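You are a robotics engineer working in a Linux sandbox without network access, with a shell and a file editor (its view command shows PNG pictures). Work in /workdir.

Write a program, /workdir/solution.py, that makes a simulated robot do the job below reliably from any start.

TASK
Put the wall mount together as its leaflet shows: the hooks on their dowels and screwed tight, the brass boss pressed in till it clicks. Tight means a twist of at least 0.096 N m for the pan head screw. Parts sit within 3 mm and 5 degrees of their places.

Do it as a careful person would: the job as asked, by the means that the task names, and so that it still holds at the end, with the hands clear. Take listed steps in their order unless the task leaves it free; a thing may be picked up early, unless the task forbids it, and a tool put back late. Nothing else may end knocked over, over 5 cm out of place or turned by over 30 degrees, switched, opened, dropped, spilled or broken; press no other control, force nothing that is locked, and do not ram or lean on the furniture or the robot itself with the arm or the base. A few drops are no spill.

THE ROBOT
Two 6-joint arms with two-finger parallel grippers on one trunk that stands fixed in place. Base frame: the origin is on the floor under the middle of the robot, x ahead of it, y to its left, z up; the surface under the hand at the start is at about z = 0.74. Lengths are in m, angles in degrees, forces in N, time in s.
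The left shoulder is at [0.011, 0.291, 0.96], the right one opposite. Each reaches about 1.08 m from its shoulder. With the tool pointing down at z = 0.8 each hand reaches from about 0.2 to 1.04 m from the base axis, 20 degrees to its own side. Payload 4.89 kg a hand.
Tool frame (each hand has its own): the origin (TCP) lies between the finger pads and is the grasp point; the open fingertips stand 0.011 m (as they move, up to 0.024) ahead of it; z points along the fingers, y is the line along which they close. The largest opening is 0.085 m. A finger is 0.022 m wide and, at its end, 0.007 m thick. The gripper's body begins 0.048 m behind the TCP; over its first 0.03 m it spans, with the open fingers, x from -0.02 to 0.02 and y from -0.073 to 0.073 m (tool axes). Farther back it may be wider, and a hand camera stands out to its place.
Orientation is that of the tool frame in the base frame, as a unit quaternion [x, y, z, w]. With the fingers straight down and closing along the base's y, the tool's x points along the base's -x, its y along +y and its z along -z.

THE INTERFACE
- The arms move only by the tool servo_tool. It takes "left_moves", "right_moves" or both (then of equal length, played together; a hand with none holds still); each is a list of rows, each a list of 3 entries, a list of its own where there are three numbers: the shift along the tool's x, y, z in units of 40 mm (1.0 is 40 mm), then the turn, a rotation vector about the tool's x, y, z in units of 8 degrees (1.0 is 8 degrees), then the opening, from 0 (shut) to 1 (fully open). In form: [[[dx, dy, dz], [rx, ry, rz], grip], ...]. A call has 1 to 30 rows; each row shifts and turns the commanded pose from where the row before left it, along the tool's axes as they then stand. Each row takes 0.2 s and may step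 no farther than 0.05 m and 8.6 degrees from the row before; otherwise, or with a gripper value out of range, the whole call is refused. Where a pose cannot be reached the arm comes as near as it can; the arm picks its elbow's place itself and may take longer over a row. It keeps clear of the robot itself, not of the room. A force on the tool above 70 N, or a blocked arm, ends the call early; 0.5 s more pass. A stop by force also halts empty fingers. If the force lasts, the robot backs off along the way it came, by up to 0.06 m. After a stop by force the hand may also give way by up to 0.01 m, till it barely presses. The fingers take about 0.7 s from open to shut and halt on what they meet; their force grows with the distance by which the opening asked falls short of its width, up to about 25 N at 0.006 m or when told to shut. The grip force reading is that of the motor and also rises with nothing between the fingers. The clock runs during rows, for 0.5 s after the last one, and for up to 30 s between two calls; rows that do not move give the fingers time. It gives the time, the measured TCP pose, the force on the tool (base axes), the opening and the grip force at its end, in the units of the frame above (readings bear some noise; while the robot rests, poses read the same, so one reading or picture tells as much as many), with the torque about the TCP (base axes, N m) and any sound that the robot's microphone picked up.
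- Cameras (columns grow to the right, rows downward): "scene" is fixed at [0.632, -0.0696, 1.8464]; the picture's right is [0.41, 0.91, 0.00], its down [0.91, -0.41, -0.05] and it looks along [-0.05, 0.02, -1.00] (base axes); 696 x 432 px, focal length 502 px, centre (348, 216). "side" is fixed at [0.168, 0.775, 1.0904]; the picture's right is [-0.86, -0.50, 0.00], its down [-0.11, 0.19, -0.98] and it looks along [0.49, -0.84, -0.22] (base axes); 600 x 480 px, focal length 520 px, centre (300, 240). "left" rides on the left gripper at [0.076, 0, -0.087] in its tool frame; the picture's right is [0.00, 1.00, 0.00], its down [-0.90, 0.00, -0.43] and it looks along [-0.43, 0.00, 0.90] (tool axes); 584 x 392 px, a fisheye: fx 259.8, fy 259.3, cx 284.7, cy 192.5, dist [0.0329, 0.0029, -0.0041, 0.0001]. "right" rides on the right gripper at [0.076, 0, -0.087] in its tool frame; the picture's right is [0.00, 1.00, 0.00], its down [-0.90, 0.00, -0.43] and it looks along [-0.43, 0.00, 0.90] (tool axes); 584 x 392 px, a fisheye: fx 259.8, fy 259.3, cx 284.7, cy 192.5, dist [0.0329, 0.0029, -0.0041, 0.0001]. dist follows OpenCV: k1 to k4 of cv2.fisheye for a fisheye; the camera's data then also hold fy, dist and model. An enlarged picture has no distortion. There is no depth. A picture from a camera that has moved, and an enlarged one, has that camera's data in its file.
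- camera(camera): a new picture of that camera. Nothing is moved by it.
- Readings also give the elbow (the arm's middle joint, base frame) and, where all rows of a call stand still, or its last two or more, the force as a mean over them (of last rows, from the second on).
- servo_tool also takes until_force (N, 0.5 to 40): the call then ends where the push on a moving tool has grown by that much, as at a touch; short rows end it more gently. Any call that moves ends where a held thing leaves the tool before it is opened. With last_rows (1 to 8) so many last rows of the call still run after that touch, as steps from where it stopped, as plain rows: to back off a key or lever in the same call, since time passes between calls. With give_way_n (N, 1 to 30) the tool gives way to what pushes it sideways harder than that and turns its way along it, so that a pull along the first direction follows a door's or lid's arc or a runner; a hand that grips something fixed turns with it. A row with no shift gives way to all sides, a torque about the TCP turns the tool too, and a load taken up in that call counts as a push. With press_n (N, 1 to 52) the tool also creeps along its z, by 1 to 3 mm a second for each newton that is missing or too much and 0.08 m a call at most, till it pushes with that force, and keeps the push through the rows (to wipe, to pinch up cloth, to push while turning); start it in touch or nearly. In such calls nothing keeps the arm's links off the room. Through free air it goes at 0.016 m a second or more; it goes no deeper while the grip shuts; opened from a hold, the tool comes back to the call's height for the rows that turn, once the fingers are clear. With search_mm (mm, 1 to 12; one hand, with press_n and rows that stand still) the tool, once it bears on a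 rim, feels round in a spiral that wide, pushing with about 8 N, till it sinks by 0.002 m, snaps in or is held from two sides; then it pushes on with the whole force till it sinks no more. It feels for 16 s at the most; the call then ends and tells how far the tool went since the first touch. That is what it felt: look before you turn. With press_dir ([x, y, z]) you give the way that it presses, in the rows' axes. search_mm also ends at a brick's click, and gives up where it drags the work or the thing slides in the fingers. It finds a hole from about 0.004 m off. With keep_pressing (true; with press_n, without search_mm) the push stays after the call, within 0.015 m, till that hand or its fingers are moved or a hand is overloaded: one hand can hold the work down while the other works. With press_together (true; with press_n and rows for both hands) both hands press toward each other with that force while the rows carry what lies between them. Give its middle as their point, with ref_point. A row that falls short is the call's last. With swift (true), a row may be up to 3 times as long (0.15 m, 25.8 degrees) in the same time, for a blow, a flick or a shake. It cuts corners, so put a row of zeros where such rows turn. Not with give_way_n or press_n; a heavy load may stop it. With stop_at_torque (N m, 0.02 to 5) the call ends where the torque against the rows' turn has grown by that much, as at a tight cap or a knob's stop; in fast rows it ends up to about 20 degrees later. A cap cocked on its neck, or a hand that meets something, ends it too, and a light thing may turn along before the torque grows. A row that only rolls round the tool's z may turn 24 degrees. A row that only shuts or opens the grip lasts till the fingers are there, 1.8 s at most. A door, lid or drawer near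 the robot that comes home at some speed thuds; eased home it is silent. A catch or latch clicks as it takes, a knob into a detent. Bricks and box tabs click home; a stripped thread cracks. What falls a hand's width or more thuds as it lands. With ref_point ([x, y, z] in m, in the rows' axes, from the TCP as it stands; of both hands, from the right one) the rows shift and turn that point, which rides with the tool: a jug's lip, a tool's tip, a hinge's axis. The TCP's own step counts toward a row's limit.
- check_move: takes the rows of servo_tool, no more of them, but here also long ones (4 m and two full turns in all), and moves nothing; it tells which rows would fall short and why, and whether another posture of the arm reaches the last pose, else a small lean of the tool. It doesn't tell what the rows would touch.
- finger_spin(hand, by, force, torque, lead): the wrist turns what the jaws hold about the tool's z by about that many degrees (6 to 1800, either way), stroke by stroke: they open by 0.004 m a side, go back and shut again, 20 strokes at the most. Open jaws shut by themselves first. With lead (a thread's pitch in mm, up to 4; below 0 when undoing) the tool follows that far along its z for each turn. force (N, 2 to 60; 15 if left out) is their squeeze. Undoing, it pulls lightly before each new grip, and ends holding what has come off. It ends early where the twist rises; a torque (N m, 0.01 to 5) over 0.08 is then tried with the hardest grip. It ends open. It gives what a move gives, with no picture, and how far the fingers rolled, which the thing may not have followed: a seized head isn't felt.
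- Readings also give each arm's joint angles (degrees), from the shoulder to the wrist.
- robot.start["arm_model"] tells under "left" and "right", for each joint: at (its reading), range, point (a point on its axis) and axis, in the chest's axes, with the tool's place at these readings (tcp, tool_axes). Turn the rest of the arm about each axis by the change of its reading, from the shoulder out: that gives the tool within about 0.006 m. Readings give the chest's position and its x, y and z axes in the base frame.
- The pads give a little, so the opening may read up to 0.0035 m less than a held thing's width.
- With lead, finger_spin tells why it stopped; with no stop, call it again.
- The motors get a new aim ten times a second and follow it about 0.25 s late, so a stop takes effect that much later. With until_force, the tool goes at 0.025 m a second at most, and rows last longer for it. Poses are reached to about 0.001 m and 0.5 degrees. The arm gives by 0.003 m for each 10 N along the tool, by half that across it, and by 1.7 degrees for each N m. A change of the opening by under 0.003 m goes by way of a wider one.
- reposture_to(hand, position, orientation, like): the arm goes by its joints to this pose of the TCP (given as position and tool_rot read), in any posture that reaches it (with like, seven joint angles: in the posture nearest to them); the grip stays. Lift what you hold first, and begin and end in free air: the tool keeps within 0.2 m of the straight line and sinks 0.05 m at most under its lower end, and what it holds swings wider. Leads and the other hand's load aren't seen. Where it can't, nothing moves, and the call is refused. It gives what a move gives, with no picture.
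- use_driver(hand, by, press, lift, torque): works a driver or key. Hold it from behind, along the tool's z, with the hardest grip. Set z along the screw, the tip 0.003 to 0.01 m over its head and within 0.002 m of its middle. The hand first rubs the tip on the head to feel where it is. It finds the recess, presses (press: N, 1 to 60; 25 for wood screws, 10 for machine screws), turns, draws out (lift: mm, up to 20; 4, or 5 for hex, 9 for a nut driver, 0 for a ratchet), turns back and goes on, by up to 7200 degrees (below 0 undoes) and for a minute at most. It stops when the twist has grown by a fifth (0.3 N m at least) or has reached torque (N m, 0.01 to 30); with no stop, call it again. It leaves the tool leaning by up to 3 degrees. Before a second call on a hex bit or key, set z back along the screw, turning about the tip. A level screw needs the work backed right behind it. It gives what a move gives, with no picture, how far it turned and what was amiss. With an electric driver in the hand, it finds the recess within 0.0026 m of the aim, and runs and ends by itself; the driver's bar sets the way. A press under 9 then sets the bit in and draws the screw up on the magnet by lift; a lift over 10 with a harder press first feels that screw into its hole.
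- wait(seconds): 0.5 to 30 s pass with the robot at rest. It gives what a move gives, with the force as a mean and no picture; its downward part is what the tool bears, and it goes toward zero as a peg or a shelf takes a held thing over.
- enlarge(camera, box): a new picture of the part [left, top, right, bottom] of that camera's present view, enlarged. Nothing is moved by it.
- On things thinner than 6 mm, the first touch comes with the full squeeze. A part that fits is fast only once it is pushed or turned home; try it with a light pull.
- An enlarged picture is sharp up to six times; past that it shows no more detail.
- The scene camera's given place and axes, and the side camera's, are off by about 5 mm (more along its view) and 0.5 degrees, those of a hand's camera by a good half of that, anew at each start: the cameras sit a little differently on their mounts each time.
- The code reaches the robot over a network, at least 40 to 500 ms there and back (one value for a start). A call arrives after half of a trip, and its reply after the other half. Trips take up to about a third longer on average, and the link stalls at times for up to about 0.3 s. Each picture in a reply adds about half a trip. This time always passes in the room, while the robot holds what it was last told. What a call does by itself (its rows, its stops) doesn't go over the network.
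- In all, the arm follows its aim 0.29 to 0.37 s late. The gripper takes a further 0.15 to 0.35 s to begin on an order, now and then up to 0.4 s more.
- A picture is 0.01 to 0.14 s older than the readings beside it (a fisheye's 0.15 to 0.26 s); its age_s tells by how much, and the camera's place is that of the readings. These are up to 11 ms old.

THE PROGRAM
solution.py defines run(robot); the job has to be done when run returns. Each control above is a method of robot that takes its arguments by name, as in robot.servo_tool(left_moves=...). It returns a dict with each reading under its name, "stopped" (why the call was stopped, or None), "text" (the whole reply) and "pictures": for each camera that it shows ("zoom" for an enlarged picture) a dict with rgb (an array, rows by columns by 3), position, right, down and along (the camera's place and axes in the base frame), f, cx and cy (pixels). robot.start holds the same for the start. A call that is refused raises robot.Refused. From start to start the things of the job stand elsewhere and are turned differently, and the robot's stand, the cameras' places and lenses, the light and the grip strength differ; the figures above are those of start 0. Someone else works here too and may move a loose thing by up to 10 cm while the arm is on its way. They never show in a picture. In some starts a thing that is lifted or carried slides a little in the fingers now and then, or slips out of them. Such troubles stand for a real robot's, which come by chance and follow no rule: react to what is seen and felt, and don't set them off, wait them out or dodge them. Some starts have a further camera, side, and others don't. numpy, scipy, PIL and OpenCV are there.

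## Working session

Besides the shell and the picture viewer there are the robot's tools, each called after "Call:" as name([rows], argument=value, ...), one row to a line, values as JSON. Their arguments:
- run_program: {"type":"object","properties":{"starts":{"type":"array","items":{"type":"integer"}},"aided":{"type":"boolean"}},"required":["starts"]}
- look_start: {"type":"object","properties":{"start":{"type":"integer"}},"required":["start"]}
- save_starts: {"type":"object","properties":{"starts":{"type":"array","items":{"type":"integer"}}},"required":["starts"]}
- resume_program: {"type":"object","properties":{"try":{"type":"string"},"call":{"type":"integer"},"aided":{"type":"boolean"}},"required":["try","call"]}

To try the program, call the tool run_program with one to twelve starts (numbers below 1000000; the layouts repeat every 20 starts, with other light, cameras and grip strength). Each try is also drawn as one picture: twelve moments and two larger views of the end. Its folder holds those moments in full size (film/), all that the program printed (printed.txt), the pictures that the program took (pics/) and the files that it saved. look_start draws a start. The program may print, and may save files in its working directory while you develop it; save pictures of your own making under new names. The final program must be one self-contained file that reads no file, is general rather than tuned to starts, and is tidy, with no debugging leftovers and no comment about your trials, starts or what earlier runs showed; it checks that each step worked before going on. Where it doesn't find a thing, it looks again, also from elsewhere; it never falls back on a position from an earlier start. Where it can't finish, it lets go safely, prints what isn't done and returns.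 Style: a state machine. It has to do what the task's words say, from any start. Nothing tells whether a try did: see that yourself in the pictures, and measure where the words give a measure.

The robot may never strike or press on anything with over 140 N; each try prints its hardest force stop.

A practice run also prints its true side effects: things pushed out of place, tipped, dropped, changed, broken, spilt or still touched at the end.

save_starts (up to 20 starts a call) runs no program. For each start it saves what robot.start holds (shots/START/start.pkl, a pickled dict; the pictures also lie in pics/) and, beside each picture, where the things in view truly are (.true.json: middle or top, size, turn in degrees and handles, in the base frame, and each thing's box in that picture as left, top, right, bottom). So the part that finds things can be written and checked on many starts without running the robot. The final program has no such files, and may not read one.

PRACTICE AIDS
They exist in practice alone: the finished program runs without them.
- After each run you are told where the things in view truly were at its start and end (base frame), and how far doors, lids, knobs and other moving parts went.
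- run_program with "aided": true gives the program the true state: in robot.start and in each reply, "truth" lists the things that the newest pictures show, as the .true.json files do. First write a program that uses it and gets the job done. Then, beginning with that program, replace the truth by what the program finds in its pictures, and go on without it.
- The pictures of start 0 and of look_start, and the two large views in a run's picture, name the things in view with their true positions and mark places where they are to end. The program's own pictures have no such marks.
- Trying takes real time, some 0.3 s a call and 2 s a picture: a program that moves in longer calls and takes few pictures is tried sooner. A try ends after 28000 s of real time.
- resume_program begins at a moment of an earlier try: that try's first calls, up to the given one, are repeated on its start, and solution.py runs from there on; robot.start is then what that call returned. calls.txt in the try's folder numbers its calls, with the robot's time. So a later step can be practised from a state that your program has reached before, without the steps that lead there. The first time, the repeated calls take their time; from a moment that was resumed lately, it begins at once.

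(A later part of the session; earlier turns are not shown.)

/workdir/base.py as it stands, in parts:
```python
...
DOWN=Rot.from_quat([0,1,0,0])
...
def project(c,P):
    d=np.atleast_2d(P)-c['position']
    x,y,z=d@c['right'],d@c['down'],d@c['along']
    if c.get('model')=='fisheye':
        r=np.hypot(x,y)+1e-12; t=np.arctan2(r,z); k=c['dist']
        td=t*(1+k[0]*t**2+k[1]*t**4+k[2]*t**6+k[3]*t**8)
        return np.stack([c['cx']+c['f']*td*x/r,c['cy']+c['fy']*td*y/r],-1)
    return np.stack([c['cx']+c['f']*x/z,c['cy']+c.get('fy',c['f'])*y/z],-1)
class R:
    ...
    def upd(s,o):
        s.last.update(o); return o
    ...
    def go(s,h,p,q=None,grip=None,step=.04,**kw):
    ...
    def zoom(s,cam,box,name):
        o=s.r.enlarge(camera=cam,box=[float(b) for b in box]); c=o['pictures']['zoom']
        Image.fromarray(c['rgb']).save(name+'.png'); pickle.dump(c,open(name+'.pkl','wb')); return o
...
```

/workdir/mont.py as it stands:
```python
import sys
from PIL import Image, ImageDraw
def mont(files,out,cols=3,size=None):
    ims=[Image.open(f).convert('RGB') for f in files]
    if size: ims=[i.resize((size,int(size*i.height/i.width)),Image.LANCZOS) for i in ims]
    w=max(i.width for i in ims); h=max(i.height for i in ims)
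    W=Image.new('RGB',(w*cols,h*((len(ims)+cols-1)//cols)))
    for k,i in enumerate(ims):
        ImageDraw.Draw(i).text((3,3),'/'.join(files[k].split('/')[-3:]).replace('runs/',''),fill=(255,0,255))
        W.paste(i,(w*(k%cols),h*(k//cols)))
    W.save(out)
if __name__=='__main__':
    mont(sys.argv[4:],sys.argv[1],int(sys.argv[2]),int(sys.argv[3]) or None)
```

View /workdir/v/a.png

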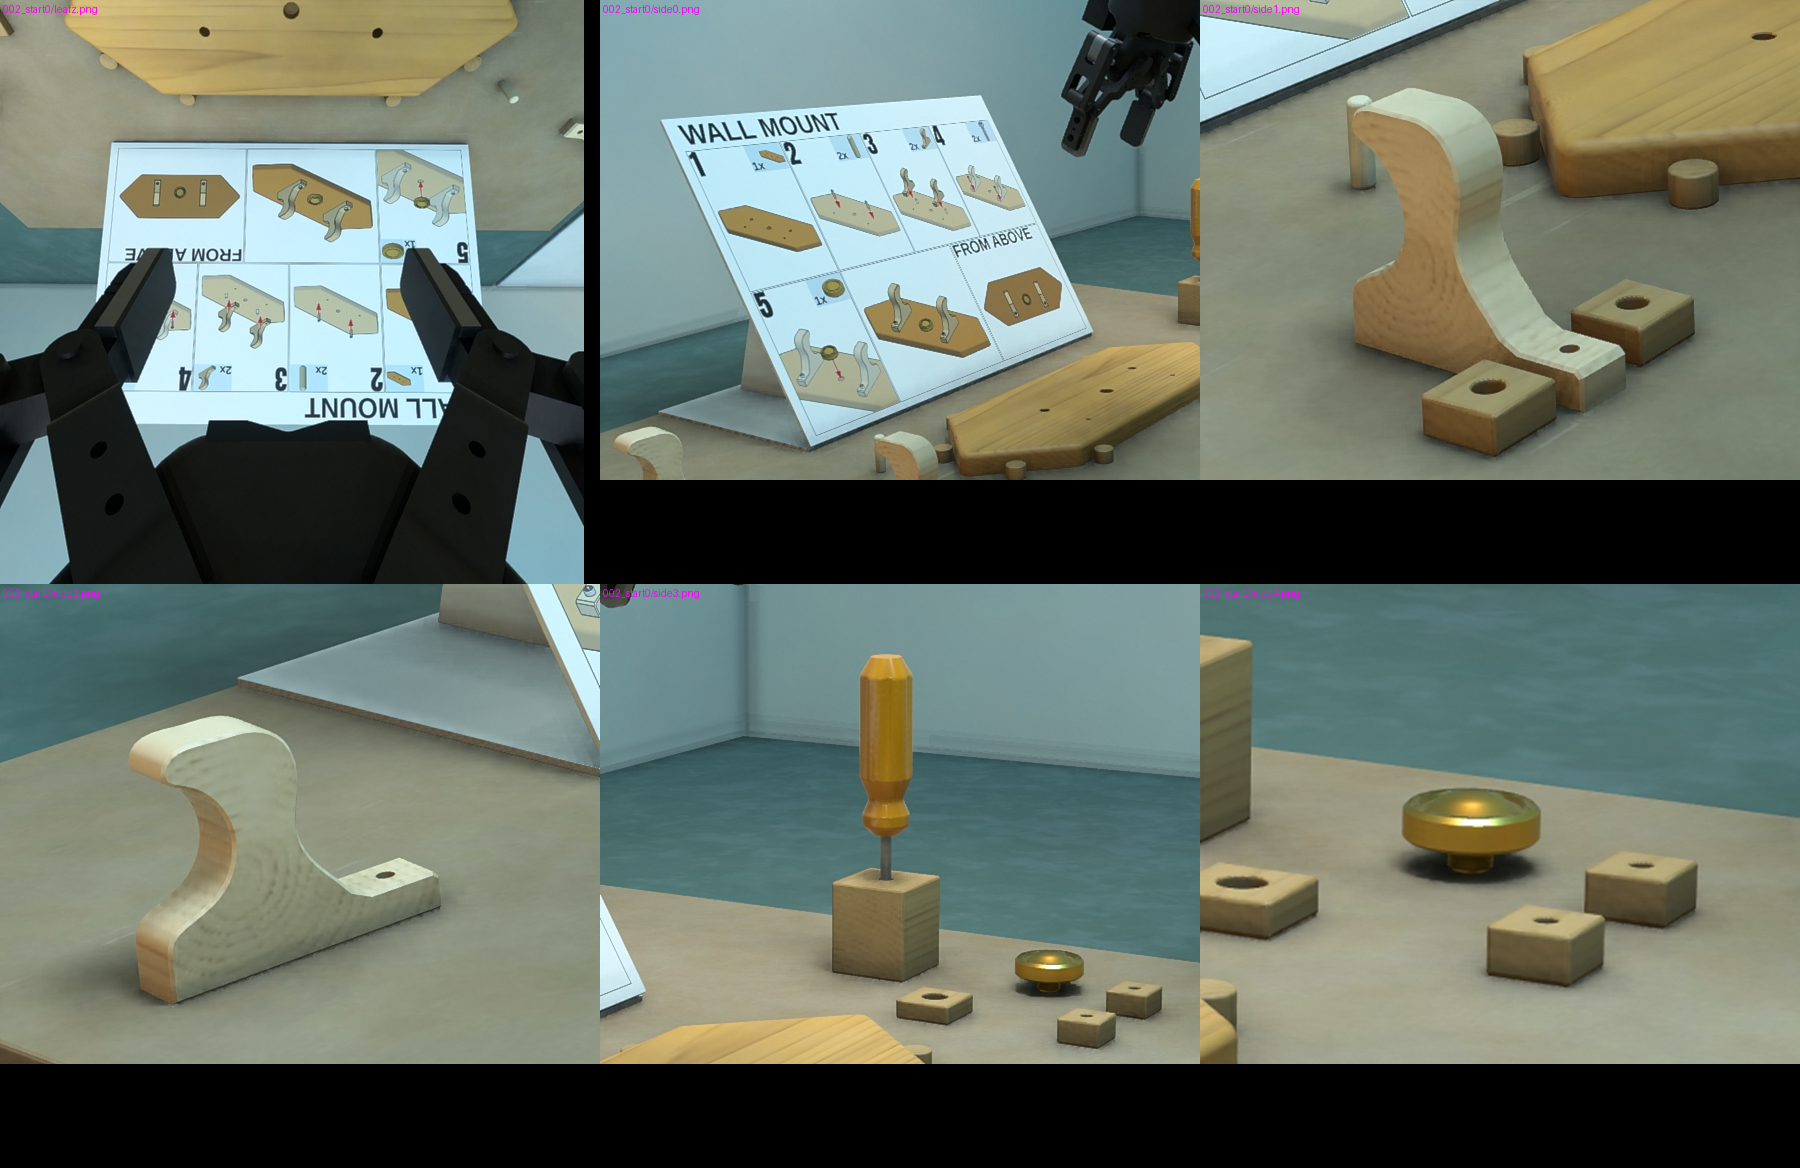

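View /workdir/v/b.png

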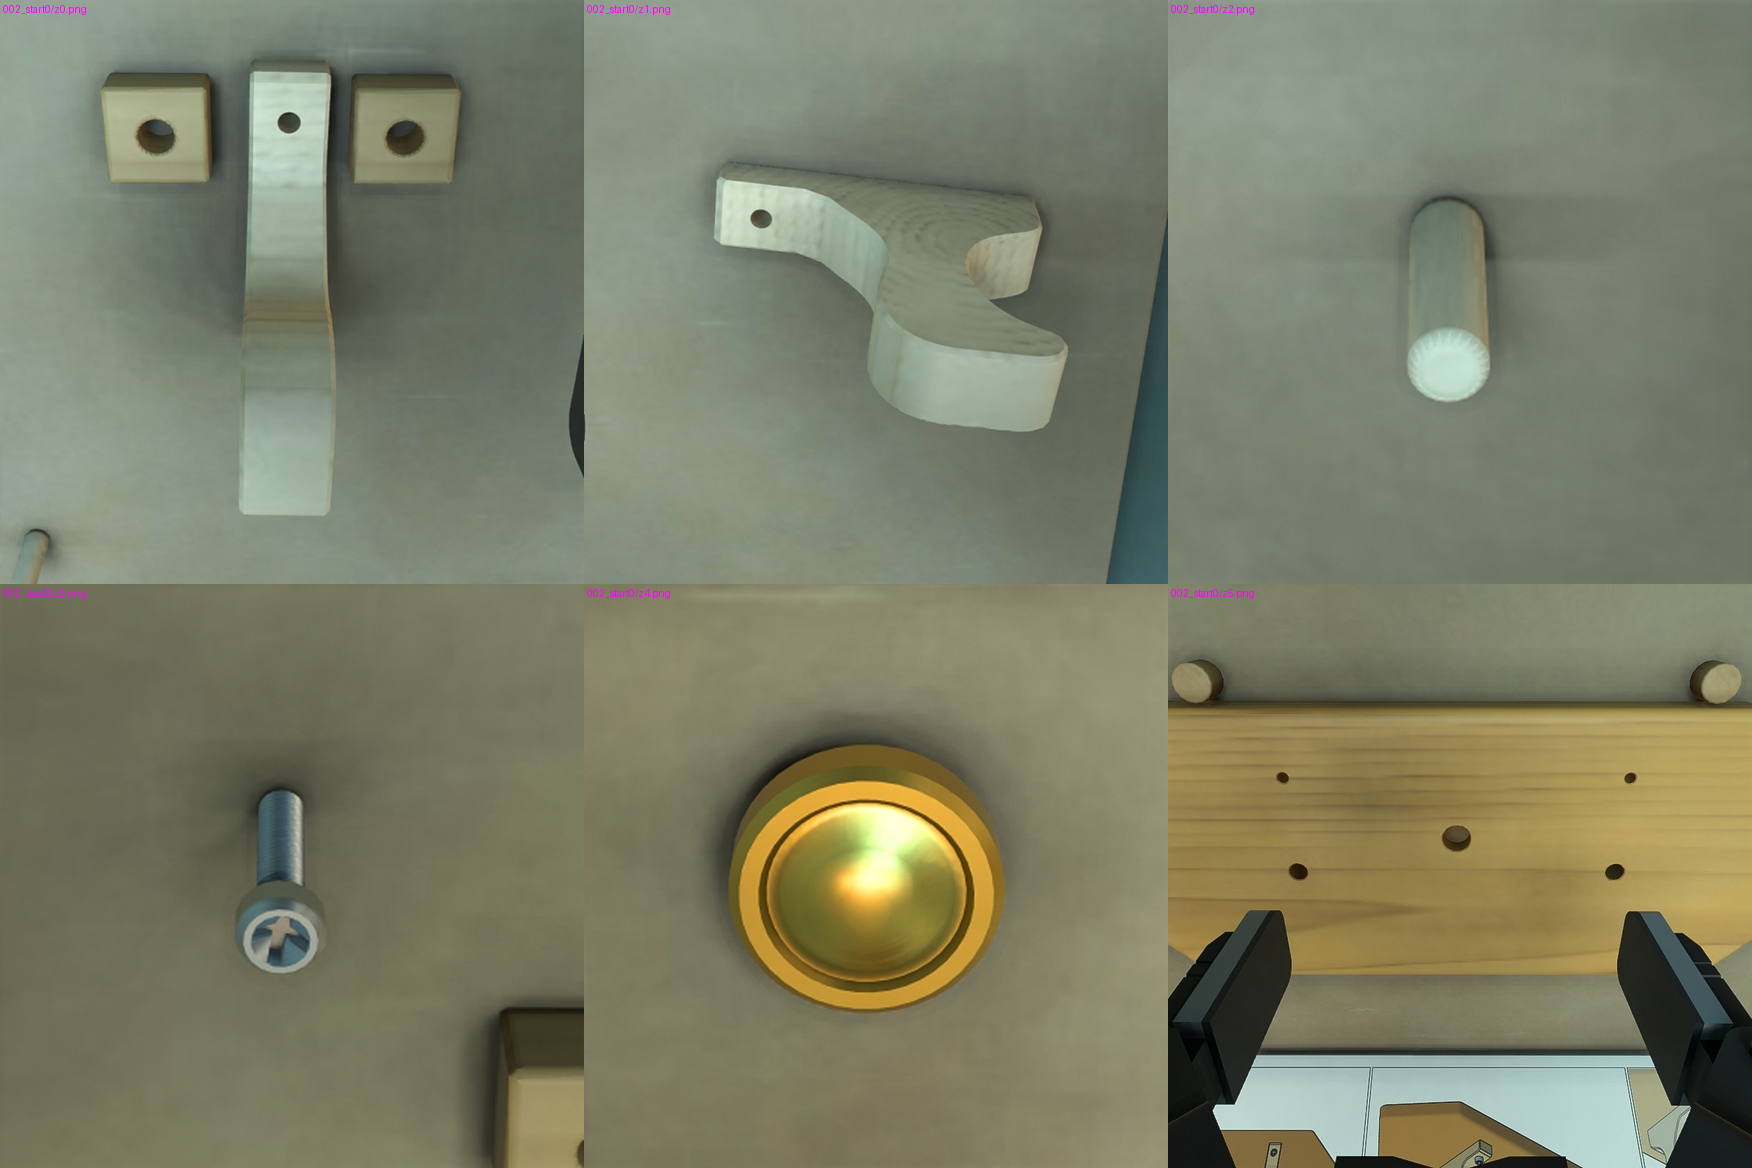

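```bash
cd /workdir; python3 -c "
import pickle,numpy as np
from scipy.spatial.transform import Rotation as R
np.set_printoptions(precision=4,suppress=True,linewidth=200)
for s in range(0,20,3):
    d=pickle.load(open(f'shots/{s}/start.pkl','rb'))
    for h in ('left','right'):
        c=d['pictures'][h]; q=R.from_quat(d[h+'_tool_rot'])
        print(s,h,q.inv().apply(c['position']-d[h+'_position']),q.inv().apply(c['along']),c['f'],c['fy'],c['cx'],c['cy'],c['dist'],c['rgb'].shape, d['chest position'])
    c=d['pictures']['scene']; print('   scene',c['position'],c['f'],c['rgb'].shape)
"
cat > e2.py <<'E'
def run(robot):
    r=R(robot)
    np.set_printoptions(precision=4,suppress=True,linewidth=200)
    h='left'
    def show(t):
        print(t,r.last['time_s'],r.last[h+'_position'],r.last[h+'_tool_rot'],r.last[h+'_wrist_force'])
    Z=[[0,0,0],[0,0,0],1]
    r.go(h,[.68,-.05,.9],DOWN); show('go')
    for i in range(3): r.upd(robot.servo_tool(left_moves=[Z])); show('zero')
    r.upd(robot.wait(seconds=2)); show('wait')
    for d in (.0002,.0002,.0005,-.0005,-.001,.001,.005,-.005):
        r.upd(robot.servo_tool(left_moves=[[[d/.04,0,0],[0,0,0],1]])); show('dx %g'%d)
    r.upd(robot.wait(seconds=2)); show('wait')
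    r.go(h,[.68,-.05,.9],DOWN); show('go')
    r.go(h,[.68,-.05,.9],DOWN); show('go')
    C=np.array([.713,-.05,.771]); log=[]
    for h in ('left','right'):
        for k,(yaw,tilt,roll,d) in enumerate([(0,0,0,.19),(60,0,0,.19),(-60,0,0,.19),(0,-25,0,.19),(0,15,0,.2),(0,0,25,.2),(0,0,-25,.2),(90,0,0,.17),(-90,0,0,.17),(0,0,0,.3)]):
            q=Rot.from_euler('z',yaw,degrees=True)*Rot.from_euler('yx',[tilt,roll],degrees=True)*DOWN
            p=C-q.apply(np.array([.076,0,-.087])+d*np.array([-.43,0,.9]))
            r.go(h,p,q); show('view'); r.upd(robot.wait(seconds=.5)); show('    ')
            w=260*.085/d
            r.zoom(h,[285-w,192-w,285+w,192+w],f'c_{h}{k}')
            log.append((h,k,{a:b for a,b in r.last.items() if a not in('pictures','truth')}))
        r.go(h,[.55,.35 if h=='left' else -.35,1.05],DOWN)
    pickle.dump(log,open('log.pkl','wb'))
E
cat base.py e2.py > solution.py
```

```text
0 left [ 0.0764 -0.0004 -0.0869] [-0.4298 -0.0004  0.903 ] 259.8 259.3 284.7 192.5 [ 0.0329  0.0029 -0.0041  0.0001] (392, 584, 3) [-0.0001, -0.0001, 0.96]
0 right [ 0.0769 -0.0006 -0.0869] [-0.4301  0.0002  0.9028] 259.8 259.3 284.7 192.5 [ 0.0329  0.0029 -0.0041  0.0001] (392, 584, 3) [-0.0001, -0.0001, 0.96]
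   scene [ 0.632  -0.0696  1.8464] 502.2 (432, 696, 3)
3 left [ 0.076  -0.0004 -0.0866] [-0.4302 -0.0001  0.9028] 259.8 259.3 284.7 192.5 [ 0.0329  0.0029 -0.0041  0.0001] (392, 584, 3) [-0.0001, -0.0001, 0.96]
3 right [ 0.0775 -0.0004 -0.087 ] [-0.4305  0.0009  0.9026] 259.8 259.3 284.7 192.5 [ 0.0329  0.0029 -0.0041  0.0001] (392, 584, 3) [-0.0001, -0.0001, 0.96]
   scene [0.5539 0.1945 1.7787] 409.1 (432, 696, 3)
6 left [ 0.0778  0.0002 -0.0858] [-0.4299 -0.001   0.9029] 259.8 259.3 284.7 192.5 [ 0.0329  0.0029 -0.0041  0.0001] (392, 584, 3) [-0.0001, -0.0, 0.9601]
6 right [ 0.0752 -0.0004 -0.0872] [-0.4299 -0.0011  0.9029] 259.8 259.3 284.7 192.5 [ 0.0329  0.0029 -0.0041  0.0001] (392, 584, 3) [-0.0001, -0.0, 0.9601]
   scene [ 0.6423 -0.281   1.8181] 424.3 (432, 696, 3)
9 left [ 0.0763  0.     -0.0866] [-0.4296 -0.0002  0.903 ] 259.8 259.3 284.7 192.5 [ 0.0329  0.0029 -0.0041  0.0001] (392, 584, 3) [0.0003, -0.0001, 0.9601]
9 right [ 0.0766  0.0005 -0.0871] [-0.4299 -0.0006  0.9029] 259.8 259.3 284.7 192.5 [ 0.0329  0.0029 -0.0041  0.0001] (392, 584, 3) [0.0003, -0.0001, 0.9601]
   scene [ 0.4733 -0.0744  1.7851] 527.8 (432, 696, 3)
12 left [ 0.0766  0.0002 -0.0865] [-0.4314 -0.0002  0.9022] 259.8 259.3 284.7 192.5 [ 0.0329  0.0029 -0.0041  0.0001] (392, 584, 3) [-0.0001, -0.0, 0.9599]
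12 right [ 0.0765  0.0006 -0.0868] [-0.431  -0.0001  0.9024] 259.8 259.3 284.7 192.5 [ 0.0329  0.0029 -0.0041  0.0001] (392, 584, 3) [-0.0001, -0.0, 0.9599]
   scene [ 0.293  -0.1824  1.811 ] 481.9 (432, 696, 3)
15 left [ 0.0761 -0.0003 -0.0868] [-0.4308  0.0004  0.9025] 259.8 259.3 284.7 192.5 [ 0.0329  0.0029 -0.0041  0.0001] (392, 584, 3) [0.0001, 0.0001, 0.96]
15 right [ 0.0767 -0.0004 -0.0869] [-0.4314  0.0003  0.9022] 259.8 259.3 284.7 192.5 [ 0.0329  0.0029 -0.0041  0.0001] (392, 584, 3) [0.0001, 0.0001, 0.96]
   scene [ 0.2263 -0.0082  2.1441] 593.5 (432, 696, 3)
18 left [ 0.0768  0.     -0.0866] [-0.4314 -0.0007  0.9022] 259.8 259.3 284.7 192.5 [ 0.0329  0.0029 -0.0041  0.0001] (392, 584, 3) [0.0, 0.0001, 0.9601]
18 right [ 0.0764  0.0011 -0.0868] [-0.4316  0.      0.902 ] 259.8 259.3 284.7 192.5 [ 0.0329  0.0029 -0.0041  0.0001] (392, 584, 3) [0.0, 0.0001, 0.9601]
   scene [ 0.6166 -0.1187  1.8254] 382.1 (432, 696, 3)
```

Call:
run_program(starts=[0])

```text
start 0: the program ran to its end; ended at 107 s after 78 calls; force stops 0; side effects: none; picture: runs/003_start0/film.png
truly, at the start (base frame, m): beech dowel middle [0.58, -0.092, 0.767], turned 28.0 degrees; pine hook middle [0.653, 0.241, 0.788], turned -91.0 degrees; beech dowel middle [0.775, 0.162, 0.767], turned -18.0 degrees; pine hook middle [0.832, 0.3, 0.788], turned -7.0 degrees; pan head screw middle [0.53, -0.368, 0.766], turned 156.0 degrees; pan head screw middle [0.591, -0.401, 0.766], turned 75.0 degrees; brass boss middle [0.684, -0.385, 0.762], turned -14.0 degrees; pointed oiled plaque middle [0.713, -0.05, 0.761], turned -90.0 degrees; wall mount project board middle [0.788, -0.05, 0.771], turned -90.0 degrees; amber screwdriver middle [0.778, -0.379, 0.837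], turned -90.0 degrees; wall mount leaflet middle [0.95, -0.05, 0.885], turned -90.0 degrees
truly, at the end (base frame, m): beech dowel middle [0.58, -0.092, 0.767], turned 28.0 degrees; pine hook middle [0.653, 0.241, 0.788], turned -91.0 degrees; beech dowel middle [0.775, 0.162, 0.767], turned -18.0 degrees; pine hook middle [0.832, 0.3, 0.788], turned -7.0 degrees; pan head screw middle [0.53, -0.368, 0.766], turned 156.0 degrees; pan head screw middle [0.591, -0.401, 0.766], turned 75.0 degrees; brass boss middle [0.684, -0.385, 0.762], turned -14.0 degrees; amber screwdriver middle [0.778, -0.379, 0.837], turned -90.0 degrees; folded blue t-shirt middle [0.799, 0.587, 0.771], turned -89.0 degrees; pointed oiled plaque middle [0.713, -0.05, 0.761], turned -90.0 degrees
 0.992, -0.003, -0.13] [0.0, 0.2, -0.4]
view 37.2 [0.7034, -0.0899, 0.8563] [0.0, 0.976, 0.218, 0.0] [-0.8, 1.0, 0.4]
     38.3 [0.7029, -0.0901, 0.8563] [-0.001, 0.976, 0.219, 0.001] [-0.4, 0.5, -0.8]
view 40.7 [0.7008, -0.0116, 0.8532] [-0.002, 0.976, -0.216, 0.001] [-0.2, 0.2, 0.4]
     41.7 [0.7013, -0.0114, 0.8531] [-0.002, 0.976, -0.216, 0.0] [-0.1, -0.1, -0.5]
view 45.1 [0.7134, -0.0457, 0.8376] [-0.707, 0.707, 0.002, 0.001] [-0.1, -0.5, 0.4]
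     46.2 [0.7137, -0.0456, 0.8377] [-0.706, 0.708, 0.001, 0.001] [-0.1, 1.2, 0.0]
view 51.9 [0.7133, -0.0533, 0.8378] [0.708, 0.707, -0.001, -0.001] [0.5, 0.7, 0.5]
     53.0 [0.7134, -0.0533, 0.8381] [0.706, 0.708, -0.001, -0.001] [-0.7, 0.6, -0.4]
view 56.4 [0.6585, -0.0513, 0.954] [0.001, 1.0, -0.002, 0.003] [-0.3, 0.2, 0.8]
     57.5 [0.6585, -0.0514, 0.9537] [0.003, 1.0, -0.002, 0.003] [-0.5, -0.1, 0.1]
view 64.3 [0.7038, -0.0494, 0.8555] [0.0, 1.0, 0.0, 0.0] [-1.1, 0.1, -0.2]
     65.4 [0.7038, -0.0494, 0.8555] [0.0, 1.0, 0.0, 0.0] [0.3, -0.2, -0.3]
view 68.9 [0.7131, -0.0556, 0.855] [-0.499, 0.867, 0.001, 0.0] [0.9, -0.3, -0.9]
     69.9 [0.7131, -0.0556, 0.855] [-0.499, 0.867, 0.001, 0.0] [-0.1, 0.4, 1.1]
view 74.0 [0.7121, -0.0454, 0.8549] [0.499, 0.867, -0.001, 0.0] [0.9, -0.1, 0.0]
     75.0 [0.7121, -0.0454, 0.8549] [0.498, 0.867, -0.001, 0.0] [-0.6, -0.8, 0.7]
view 77.9 [0.671, -0.05, 0.8445] [0.001, 0.976, 0.0, 0.219] [-0.9, -0.3, 0.5]
     78.9 [0.6712, -0.0501, 0.8446] [0.003, 0.976, -0.001, 0.218] [-0.2, 0.7, -0.4]
view 81.1 [0.7284, -0.0502, 0.8628] [-0.002, 0.991, 0.0, -0.13] [0.1, 0.3, 0.0]
     82.2 [0.7285, -0.05, 0.8624] [-0.002, 0.991, 0.001, -0.13] [0.4, -0.3, 0.0]
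view 84.0 [0.7024, -0.0884, 0.8558] [-0.002, 0.977, 0.215, -0.004] [0.3, -0.1, 0.6]
     85.1 [0.7025, -0.0884, 0.8553] [-0.002, 0.977, 0.215, -0.005] [0.5, -0.4, 0.7]
view 87.6 [0.7031, -0.0107, 0.8572] [0.001, 0.976, -0.216, 0.001] [0.1, 0.8, -0.8]
     88.7 [0.7031, -0.0109, 0.8572] [0.002, 0.977, -0.215, 0.001] [-0.3, -0.3, -0.3]
view 92.1 [0.7129, -0.0471, 0.8366] [0.708, -0.706, 0.002, -0.002] [-0.5, -0.1, 0.4]
     93.2 [0.7131, -0.047, 0.8366] [-0.707, 0.708, -0.003, 0.001] [-0.6, 1.2, -0.7]
view 98.9 [0.7121, -0.0513, 0.8354] [0.708, 0.706, -0.002, -0.001] [1.2, 0.8, -0.3]
     100.0 [0.7122, -0.0513, 0.8354] [0.706, 0.708, -0.002, -0.001] [-0.2, 0.7, 1.2]
view 103.4 [0.6601, -0.0521, 0.9544] [-0.002, 1.0, 0.002, 0.002] [0.1, -0.4, 1.9]
     104.5 [0.6601, -0.052, 0.9545] [-0.001, 1.0, 0.002, 0.002] [0.2, 0.0, 0.4]
```

```bash
cd /workdir; d=runs/003_start0; head -24 $d/printed.txt; python3 mont.py v/a.png 5 300 $d/c_left?.png
```

```text
go 1.5 [0.6785, -0.0514, 0.9014] [0.0, 1.0, 0.001, -0.001] [0.1, -0.4, 0.2]
zero 2.3 [0.6787, -0.0509, 0.9011] [0.0, 1.0, 0.0, 0.0] [-0.7, -0.1, -0.7]
zero 3.1 [0.6787, -0.0509, 0.9011] [0.0, 1.0, 0.0, 0.0] [0.3, 0.0, -0.1]
zero 4.0 [0.6787, -0.0509, 0.9011] [0.0, 1.0, 0.0, 0.0] [0.4, 0.9, -0.3]
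wait 6.5 [0.6787, -0.0509, 0.9011] [0.0, 1.0, 0.0, 0.0] [0.2, -0.2, 0.3]
dx 0.0002 7.3 [0.6793, -0.0501, 0.9002] [0.0, 1.0, 0.0, 0.0] [-0.6, -0.8, 0.5]
dx 0.0002 8.2 [0.6795, -0.0513, 0.9001] [0.0, 1.0, 0.0, 0.0] [0.0, -0.4, 0.2]
dx 0.0005 9.0 [0.6796, -0.0513, 0.9] [0.0, 1.0, 0.0, 0.0] [-0.8, -0.3, 0.0]
dx -0.0005 9.8 [0.68, -0.0505, 0.9004] [0.0, 1.0, 0.0, 0.0] [-0.6, -0.4, 0.3]
dx -0.001 10.6 [0.6815, -0.0498, 0.9003] [0.0, 1.0, 0.0, 0.0] [0.4, -0.1, -0.5]
dx 0.001 11.6 [0.6801, -0.0505, 0.9003] [0.0, 1.0, 0.0, 0.0] [-0.1, -0.2, -1.0]
dx 0.005 12.4 [0.6754, -0.0497, 0.9] [0.0, 1.0, 0.0, 0.0] [0.5, -0.6, -0.2]
dx -0.005 13.2 [0.6796, -0.0503, 0.9002] [0.0, 1.0, 0.0, 0.0] [-0.2, 0.5, -0.4]
wait 15.8 [0.6797, -0.0504, 0.9002] [0.0, 1.0, 0.0, 0.0] [-0.6, -0.6, -0.7]
go 16.6 [0.6801, -0.0496, 0.9011] [0.0, 1.0, 0.0, 0.0] [-0.3, 0.6, -0.1]
go 17.4 [0.6798, -0.0504, 0.9001] [0.0, 1.0, 0.0, 0.0] [0.2, 0.3, 0.1]
view 18.5 [0.7073, -0.0512, 0.8545] [0.0, 1.0, 0.0, 0.0] [0.0, -0.2, 0.3]
     19.5 [0.7071, -0.0512, 0.8541] [0.0, 1.0, 0.0, 0.0] [1.4, 0.2, 0.3]
view 22.2 [0.7105, -0.0536, 0.8552] [-0.501, 0.866, 0.001, 0.0] [0.2, 0.2, 0.7]
     23.2 [0.7104, -0.0535, 0.8551] [-0.499, 0.866, 0.001, 0.0] [0.6, 0.6, 0.2]
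view 27.3 [0.7094, -0.0441, 0.8549] [0.502, 0.865, -0.001, 0.0] [-0.2, 0.1, 0.5]
     28.4 [0.7095, -0.0441, 0.855] [0.5, 0.866, -0.001, 0.0] [-0.4, 0.0, 0.6]
view 31.2 [0.6722, -0.0508, 0.8438] [-0.002, 0.976, 0.0, 0.216] [-0.4, -0.3, -0.2]
     32.2 [0.6721, -0.0509, 0.8437] [0.0, 0.976, 0.001, 0.216] [0.0, -0.4, 0.4]
```

View /workdir/v/a.png

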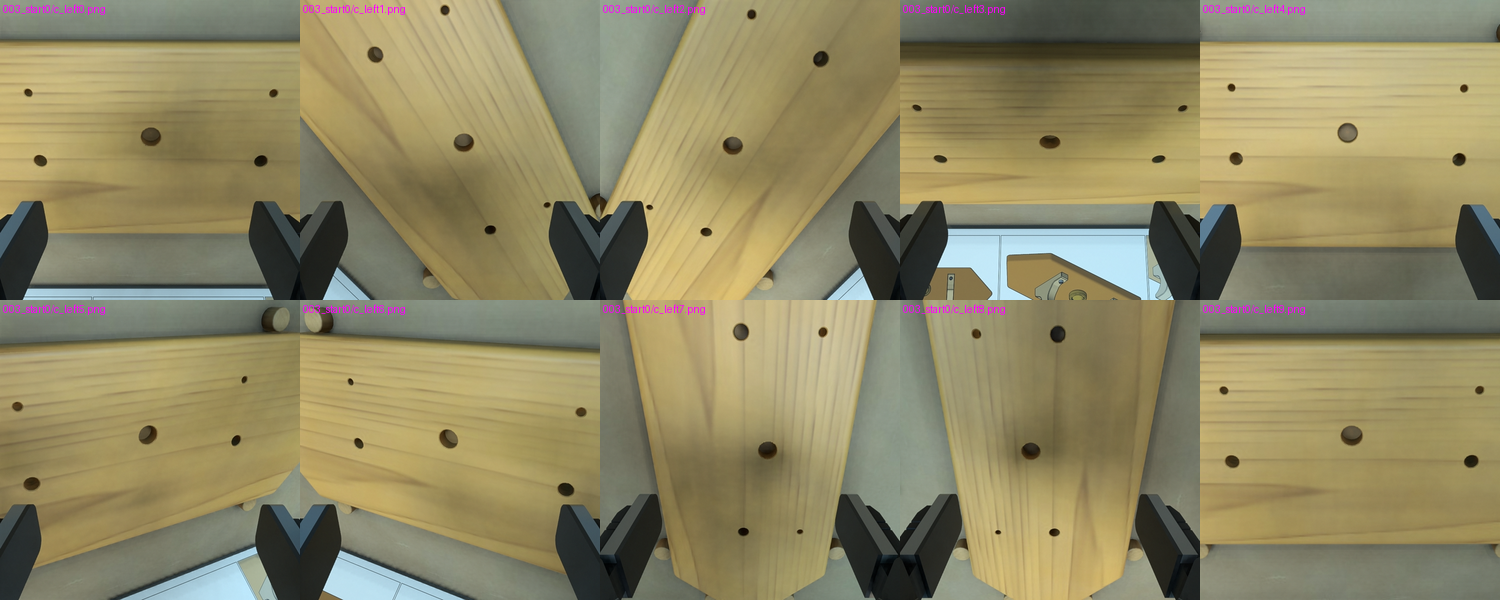

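```bash
cd /workdir; cat > cal1.py <<'E'
from base import *
from scipy.optimize import least_squares
from scipy.ndimage import map_coordinates, gaussian_filter
np.set_printoptions(precision=2,suppress=True,linewidth=200)
d='runs/003_start0/'
log=pickle.load(open(d+'log.pkl','rb'))
def ray(c,uv):
    uv=np.atleast_2d(uv)
    return c['along']+np.outer((uv[:,0]-c['cx'])/c['f'],c['right'])+np.outer((uv[:,1]-c['cy'])/c['f'],c['down'])
def onplane(c,uv,z):
    r=ray(c,uv); return c['position']+r*((z-c['position'][2])/r[:,2])[:,None]
def hole(c,P,rad):
    g=np.log(c['rgb'].astype(float)[...,0]+10)
    a=np.linspace(0,2*np.pi,48,endpoint=False); U=np.stack([np.cos(a),np.sin(a),0*a],1)
    S=lambda Q:map_coordinates(g,(project(c,Q.reshape(-1,3))-.5).T[::-1],order=1,cval=np.nan).reshape(Q.shape[:-1])
    o=np.arange(-.008,.0081,.0004); O=np.stack(np.meshgrid(o,o,[0]),-1).reshape(-1,1,3)
    sc=np.minimum(S(P+O+U*(rad+.0008))-S(P+O+U*(rad-.0008)),.4).mean(1)
    if not np.nanmax(np.nan_to_num(sc))>.2: return None
    P=P+O[np.nanargmax(sc),0]
    for it in range(2):
        t=np.arange(-.001,.00101,.00005)
        v=np.exp(S(P+U[:,None]*(rad+t)[None,:,None])); gr=gaussian_filter(v,(0,2),order=(0,1),mode='nearest')
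        if np.isnan(gr).any(): return None
        w=np.maximum(gr-.5*gr.max(1,keepdims=True),0); rr=rad+(w*t).sum(1)/w.sum(1)
        f=least_squares(lambda x:(x[0]*U[:,0]+x[1]*U[:,1]+x[2]-rr*1e3),[0,0,rad*1e3],loss='soft_l1',f_scale=.05)
        P=P+[f.x[0]/1e3,f.x[1]/1e3,0]; rad=f.x[2]/1e3
    return project(c,P)[0],rad
H=np.array([[0,0,0],[.018,.066,0],[.018,-.066,0],[-.026,.066,0],[-.026,-.066,0]])+[.713,-.05,.771]; RAD=[.0055,.004,.004,.0025,.0025]
c=pickle.load(open(d+'c_left0.pkl','rb'))
print((onplane(c,np.array([[151,137],[260,160],[40,160],[273,93],[28,93]])*584/300,.771)-[.713,-.05,.771])*1e3)
H=onplane(c,np.array([[151,137],[260,160],[40,160],[273,93],[28,93]])*584/300,.771)
for hand in ('left','right'):
    obs=[];V=[]
    for h,k,L in log:
        if h!=hand: continue
        c=pickle.load(open(d+f'c_{h}{k}.pkl','rb')); q=Rot.from_quat(L[h+'_tool_rot'])
        Rc=Rot.from_matrix(np.stack([c['right'],c['down'],c['along']],1))
        res=[hole(c,H[i],RAD[i]) for i in range(5)]
        print(h,k,q.inv().apply(c['position']-L[h+'_position'])*1e3,(q.inv()*Rc).as_euler('xyz',degrees=True),[None if x is None else round(float(x[1])*1e3,2) for x in res])
        V.append((c,Rc,np.array(L[h+'_position']),q))
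        obs+=[(k,i,x[0]) for i,x in enumerate(res) if x is not None]
    for mode in ('cam','tool'):
        def f(x):
            out=[]
            for k,i,uv in obs:
                c,Rc,p,q=V[k]; 
                if mode=='cam': pos=c['position']+Rc.apply(x[:3]/1e3)
                else: pos=p+q.apply([.076,0,-.087])+Rc.apply(x[:3]/1e3)
                M=(Rc*Rot.from_rotvec(np.radians(x[3:6]))).as_matrix()
                cc=dict(c,position=pos,right=M[:,0],down=M[:,1],along=M[:,2])
                P=H[i]+[x[7+2*i]/1e3,x[8+2*i]/1e3,x[6]/1e3]
                out+=list((project(cc,P)[0]-uv)/c['f']*np.linalg.norm(P-pos)*1e3)
            return np.array(out)
        s=least_squares(f,np.zeros(17),loss='soft_l1',f_scale=.1)
        print(mode,s.x[:7],'rms mm',np.sqrt(np.mean(s.fun**2)));print(((H[:,:2]-[.713,-.05])*1e3+s.x[7:].reshape(5,2)).ravel())
        if mode=='cam':
            E=s.fun.reshape(-1,2)
            print(np.array([E[[o[0]==k for o in obs]].mean(0) for k in range(10)]).T)
E
python3 cal1.py
```

```text
[[-11.09  -0.46   0.  ]
 [  5.2   70.38   0.  ]
 [  5.   -72.54   0.  ]
 [-38.89  70.9    0.  ]
 [-39.07 -72.44   0.  ]]
left 0 [ 76.4  -0.2 -86.4] [-25.46   0.02  90.07] [6.26, 4.16, 4.17, 2.39, 2.31]
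left 1 [ 76.6   -0.15 -86.88] [-25.44   0.04  90.01] [6.33, 4.15, 4.23, 2.33, 2.27]
left 2 [ 76.11   0.08 -86.68] [-25.48  -0.02  90.05] [5.33, 4.23, 4.14, 2.25, 2.25]
left 3 [ 75.94  -0.36 -86.86] [-25.42   0.01  90.01] [6.26, 4.1, 4.11, 2.26, 2.25]
left 4 [ 76.43  -0.58 -86.73] [-25.45   0.1   89.98] [6.31, 4.19, 4.2, 2.35, 2.31]
left 5 [ 76.17  -0.22 -86.57] [-25.41   0.    90.1 ] [6.24, 4.12, 4.2, 2.28, 2.36]
left 6 [ 76.13   0.13 -86.46] [-25.5   -0.02  90.11] [6.28, 4.19, 4.13, 2.35, 2.25]
left 7 [ 76.56  -0.12 -86.62] [-25.53   0.04  90.  ] [6.31, 4.19, 4.23, 2.33, 2.32]
left 8 [ 76.     0.17 -86.6 ] [-25.49  -0.03  90.12] [5.44, 4.19, 4.13, 2.47, 2.23]
left 9 [ 76.28  -0.5  -86.66] [-25.42   0.03  90.  ] [6.31, 4.2, 4.19, 2.38, 2.32]
cam [-0.59 -1.72 -0.27 -0.16  0.35 -0.31 -0.74] rms mm 0.20459061101676118
[-12.05  -0.09   4.7   71.84   5.14 -71.99 -40.32  71.72 -39.78 -72.14]
[[-0.14 -0.02 -0.18  0.26  0.12  0.1  -0.09  0.03 -0.04  0.01]
 [ 0.08 -0.06  0.2  -0.41  0.05 -0.01  0.06 -0.12  0.12  0.06]]
tool [-0.14 -2.19  0.17 -0.16  0.23 -0.15 -0.77] rms mm 0.19180958310195412
[-12.13   0.21   4.82  71.99   4.82 -71.66 -40.13  72.03 -40.06 -71.66]
right 0 [ 77.1  -0.1 -86.7] [-25.45   0.02  90.04] [6.27, 4.18, 4.18, 2.34, 2.31]
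right 1 [ 76.9    0.29 -86.98] [-25.41   0.04  90.1 ] [6.3, 4.15, 4.25, 2.42, 2.27]
right 2 [ 76.18  -0.7  -86.87] [-25.39  -0.03  90.07] [6.25, 4.18, 4.17, 2.27, 2.27]
right 3 [ 76.72  -0.4  -87.12] [-25.46   0.11  90.  ] [6.23, 4.11, 4.09, 2.27, 2.26]
right 4 [ 77.18  -0.05 -86.73] [-25.36  -0.01  90.12] [6.25, 4.18, 4.21, 2.32, 2.33]
right 5 [ 77.13  -0.12 -87.01] [-25.53   0.02  90.1 ] [6.23, 4.12, 4.15, 2.27, 2.35]
right 6 [ 77.3   -0.43 -86.53] [-25.54   0.04  90.01] [6.31, 4.18, 4.13, 2.38, 2.29]
right 7 [ 76.65   0.7  -86.99] [-25.62   0.05  90.08] [6.29, 4.16, 4.33, 2.3, 2.4]
right 8 [ 76.08  -0.65 -86.91] [-25.5    0.    90.13] [6.23, 4.16, 4.16, 2.33, 2.27]
right 9 [ 76.65  -0.1  -87.01] [-25.39   0.12  90.1 ] [6.29, 4.19, 4.24, 2.33, 2.34]
cam [ 1.07 -0.35 -2.05  0.01 -0.06 -0.22 -0.16] rms mm 0.7447533886818665
[-12.82  -0.07   4.2   71.88   4.23 -72.13 -40.89  71.89 -40.84 -72.11]
[[ 0.01 -1.29 -0.1   0.09 -0.12  0.09 -0.1   0.04 -0.02  0.02]
 [ 0.11  0.42 -0.   -0.11  0.36 -0.04  0.16 -0.11 -0.07 -0.02]]
tool [ 0.78 -1.53 -1.26 -0.18  0.03 -0.36 -0.62] rms mm 0.7678018219036065
[-12.09   0.2    4.67  72.11   5.12 -71.68 -40.31  71.96 -39.89 -71.73]
```

```bash
cd /workdir; cat > e3.py <<'E'
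def run(robot):
    r=R(robot); h='left'; log=[]
    def rec(t):
        k=len(log)
        r.zoom(h,[285-110,192-110,285+110,192+110],f'c{k}')
        log.append((t,{a:b for a,b in r.last.items() if a not in('pictures','truth')}))
    Z=[[0,0,0],[0,0,0],1]
    r.go(h,[.70,-.05,.85],DOWN); rec('go')
    rec('again')
    r.upd(robot.servo_tool(left_moves=[Z])); rec('zero')
    r.upd(robot.wait(seconds=2)); rec('wait')
    for d in (.00001,.00001,.00001,.0002,.0002,.0002,.0002,.0005,-.0005,-.001,.001,.005,-.005,.005,-.005):
        r.upd(robot.servo_tool(left_moves=[[[d/.04,0,0],[0,0,0],1]])); rec('dx %g'%d)
    for d in (.0002,.0002,.0002,-.0005,.005,-.005,.02,-.02):
        r.upd(robot.servo_tool(left_moves=[[[0,d/.04,0],[0,0,0],1],Z,Z,Z])); rec('dy %g +3z'%d)
    for d in (-.001,-.001,-.02,.02,-.04,.04):
        r.upd(robot.servo_tool(left_moves=[[[0,0,d/.04],[0,0,0],1],Z,Z,Z])); rec('dz %g +3z'%d)
    pickle.dump(log,open('log.pkl','wb'))
E
cat base.py e3.py > solution.py
```

```text
(no output)
```

Call:
run_program(starts=[0])

```text
start 0: the program ran to its end; ended at 51 s after 65 calls; force stops 0; side effects: none; picture: runs/004_start0/film.png
truly, at the start (base frame, m): beech dowel middle [0.58, -0.092, 0.767], turned 28.0 degrees; pine hook middle [0.653, 0.241, 0.788], turned -91.0 degrees; beech dowel middle [0.775, 0.162, 0.767], turned -18.0 degrees; pine hook middle [0.832, 0.3, 0.788], turned -7.0 degrees; pan head screw middle [0.53, -0.368, 0.766], turned 156.0 degrees; pan head screw middle [0.591, -0.401, 0.766], turned 75.0 degrees; brass boss middle [0.684, -0.385, 0.762], turned -14.0 degrees; pointed oiled plaque middle [0.713, -0.05, 0.761], turned -90.0 degrees; wall mount project board middle [0.788, -0.05, 0.771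], turned -90.0 degrees; amber screwdriver middle [0.778, -0.379, 0.837], turned -90.0 degrees; wall mount leaflet middle [0.95, -0.05, 0.885], turned -90.0 degrees
truly, at the end (base frame, m): beech dowel middle [0.58, -0.092, 0.767], turned 28.0 degrees; pine hook middle [0.653, 0.241, 0.788], turned -91.0 degrees; beech dowel middle [0.775, 0.162, 0.767], turned -18.0 degrees; pine hook middle [0.832, 0.3, 0.788], turned -7.0 degrees; pan head screw middle [0.53, -0.368, 0.766], turned 156.0 degrees; pan head screw middle [0.591, -0.401, 0.766], turned 75.0 degrees; brass boss middle [0.684, -0.385, 0.762], turned -14.0 degrees; pointed oiled plaque middle [0.713, -0.05, 0.761], turned -90.0 degrees; wall mount project board middle [0.788, -0.05, 0.771], turned -90.0 degrees; wall mount leaflet middle [0.95, -0.05, 0.885], turned -90.0 degrees; amber screwdriver middle [0.778, -0.379, 0.837], turned -90.0 degrees
```

```bash
cd /workdir; sed -n '1,/^    return project(c,P)\[0\],rad/p' cal1.py | grep -v "^d=\|^log=" > holes.py; cat > cal2.py <<'E'
from holes import *
import glob
d=sorted(glob.glob('runs/*'))[-1]+'/'
log=pickle.load(open(d+'log.pkl','rb'))
H=np.array([[-12.2,0,0],[4.8,72,0],[4.8,-72,0],[-40.2,72,0],[-40.2,-72,0]])/1e3+[.713,-.05,.7705]; RAD=[.00625,.00415,.00415,.0023,.0023]
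for k,(t,L) in enumerate(log):
    c=pickle.load(open(d+f'c{k}.pkl','rb'))
    res=[hole(c,H[i],RAD[i]) for i in range(5)]
    Rc=Rot.from_matrix(np.stack([c['right'],c['down'],c['along']],1))
    M=(Rc*Rot.from_rotvec(np.radians([-.16,.3,-.25]))).as_matrix()
    def f(x):
        cc=dict(c,position=c['position']+x/1e3,right=M[:,0],down=M[:,1],along=M[:,2])
        return np.concatenate([project(cc,H[i])[0]-res[i][0] for i in range(1,5) if res[i] is not None])
    s=least_squares(f,np.zeros(3))
    o=np.array([.7,-.05,.85])
    print('%-14s'%t,'tool',(L['left_position']-o)*1e3,'cam',(c['position']-o-[-.076,0,.087])*1e3,'seen-cam',s.x,'rot',np.degrees((Rc*Rot.from_euler('xyz',[-25.5,0,90],degrees=True).inv()*DOWN.inv()).as_rotvec()),round(s.cost,2))
E
python3 cal2.py
```

```text
go             tool [-2.9  0.2  2.2] cam [-2.9 -0.3  2. ] seen-cam [-1.79  0.46 -0.75] rot [ 0.11  0.12 -0.08] 0.73
again          tool [-2.9  0.2  2.2] cam [-2.4 -0.1  1.9] seen-cam [-2.69  0.08 -0.17] rot [ 0.01  0.02 -0.06] 0.65
zero           tool [-1.9  0.1  2. ] cam [-2.2 -0.2  1.7] seen-cam [-1.87 -0.31 -0.14] rot [ 0.02  0.04 -0.05] 0.49
wait           tool [-1.9  0.1  2. ] cam [-2.2 -0.2  1.7] seen-cam [-1.85 -0.31 -0.15] rot [ 0.02  0.04 -0.05] 0.52
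dx 1e-05       tool [-1.9  0.1  2. ] cam [-2.2 -0.2  1.7] seen-cam [-1.86 -0.31 -0.16] rot [ 0.02  0.04 -0.05] 0.53
dx 1e-05       tool [-1.9  0.1  2. ] cam [-2.2 -0.2  1.7] seen-cam [-1.86 -0.31 -0.16] rot [ 0.02  0.04 -0.05] 0.5
dx 1e-05       tool [-1.9  0.1  2. ] cam [-2.2 -0.2  1.7] seen-cam [-1.85 -0.3  -0.15] rot [ 0.02  0.04 -0.05] 0.5
dx 0.0002      tool [-1.9  0.1  0.9] cam [-2.2 -0.3  0.5] seen-cam [-1.8  -0.07  0.02] rot [ 0.01  0.06 -0.07] 0.35
dx 0.0002      tool [-1.1 -0.3  0.8] cam [-1.4 -0.6  0.5] seen-cam [-1.76 -0.19  0.1 ] rot [ 0.01  0.06 -0.07] 0.42
dx 0.0002      tool [-1.1 -0.3  0.1] cam [-1.3 -0.5 -0.5] seen-cam [-1.79 -0.4   0.96] rot [ 0.02  0.04 -0.05] 0.48
dx 0.0002      tool [-1.1 -0.3  0.1] cam [-1.4 -0.5 -0.4] seen-cam [-1.74 -0.39 -0.03] rot [ 0.01  0.03 -0.06] 0.51
dx 0.0005      tool [-1.1 -0.3  0.1] cam [-1.3 -0.5 -0.4] seen-cam [-1.83 -0.37 -0.04] rot [ 0.01  0.03 -0.05] 0.53
dx -0.0005     tool [-0.6  0.5 -0.1] cam [-0.9  0.3 -0.4] seen-cam [-1.77 -0.2   0.04] rot [ 0.01  0.06 -0.06] 0.49
dx -0.001      tool [0.2 0.1 0.1] cam [ 0.1 -0.2 -0.3] seen-cam [-1.88 -0.07 -0.01] rot [ 0.01  0.07 -0.06] 0.62
dx 0.001       tool [-0.5  0.5  1. ] cam [-0.8  0.4  0.6] seen-cam [-1.8  -0.42  0.12] rot [ 0.01  0.04 -0.04] 0.56
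dx 0.005       tool [-6.9 -0.1  1.1] cam [-7.3 -0.4  0.6] seen-cam [-1.69 -0.29  0.01] rot [-0.    0.01 -0.05] 0.4
dx -0.005      tool [-1.  -0.3  0.5] cam [-1.3 -0.4  0.4] seen-cam [-1.77 -0.28  0.07] rot [ 0.01  0.1  -0.05] 0.6
dx 0.005       tool [-6.  -0.5  0.8] cam [-6.4 -0.6  0.6] seen-cam [-1.86 -0.38 -0.14] rot [ 0.01 -0.   -0.07] 0.42
dx -0.005      tool [-2.1  0.3 -0.2] cam [-2.4  0.1 -0.6] seen-cam [-1.8  -0.22 -0.17] rot [ 0.02  0.07 -0.05] 0.56
dy 0.0002 +3z  tool [-1.2 -0.3  0.8] cam [-1.4 -0.4  0.3] seen-cam [-1.97 -0.26  0.12] rot [ 0.02  0.06 -0.05] 0.59
dy 0.0002 +3z  tool [-1.8  1.3  0.9] cam [-2.   0.9  0.2] seen-cam [-1.88 -0.18  0.25] rot [-0.    0.04 -0.05] 0.63
dy 0.0002 +3z  tool [-1.9  1.2 -0.2] cam [-2.1  0.8 -0.7] seen-cam [-1.78 -0.11  0.08] rot [ 0.01  0.05 -0.06] 0.43
dy -0.0005 +3z tool [-1.8  1.2 -0.2] cam [-2.1  0.8 -0.7] seen-cam [-1.76 -0.13  0.09] rot [ 0.01  0.04 -0.06] 0.45
dy 0.005 +3z   tool [-1.   5.2 -0.2] cam [-1.2  5.2 -0.6] seen-cam [-1.88 -0.47  0.03] rot [ 0.01  0.05 -0.05] 0.33
dy -0.005 +3z  tool [-0.6  0.1 -0.3] cam [-1.1 -0.1 -0.7] seen-cam [-1.73 -0.24  0.09] rot [ 0.03  0.06 -0.04] 0.64
dy 0.02 +3z    tool [-0.8 20.  -1.6] cam [-1.  19.8 -1.8] seen-cam [-1.48 -0.08 -0.47] rot [ 0.    0.04 -0.07] 0.03
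dy -0.02 +3z   tool [-1.5  0.2  0.2] cam [-1.7 -0.2 -0.1] seen-cam [-1.91 -0.18 -0.21] rot [ 0.01  0.05 -0.04] 0.62
dz -0.001 +3z  tool [-1.5  0.1  1.3] cam [-1.8  0.1  0.6] seen-cam [-1.82 -0.38  0.06] rot [ 0.01  0.04 -0.06] 0.54
dz -0.001 +3z  tool [-0.6 -0.3  2. ] cam [-0.8 -0.4  1.7] seen-cam [-1.94 -0.33 -0.03] rot [ 0.02  0.05 -0.05] 0.62
dz -0.02 +3z   tool [-0.5  1.1 21.2] cam [-0.7  0.9 20.7] seen-cam [-1.92 -0.32 -0.  ] rot [ 0.02  0.06 -0.07] 0.34
dz 0.02 +3z    tool [0.6 0.5 0.4] cam [ 0.5  0.4 -0.1] seen-cam [-1.94 -0.3   0.12] rot [ 0.02  0.06 -0.06] 0.47
dz -0.04 +3z   tool [ 0.1 -0.3 40.8] cam [-0.3 -0.3 40.6] seen-cam [-1.67 -0.56 -0.06] rot [ 0.01  0.04 -0.05] 0.35
dz 0.04 +3z    tool [0.3 0.7 1.2] cam [-0.1  0.4  0.7] seen-cam [-1.88 -0.22 -0.01] rot [ 0.02  0.03 -0.06] 0.47
```

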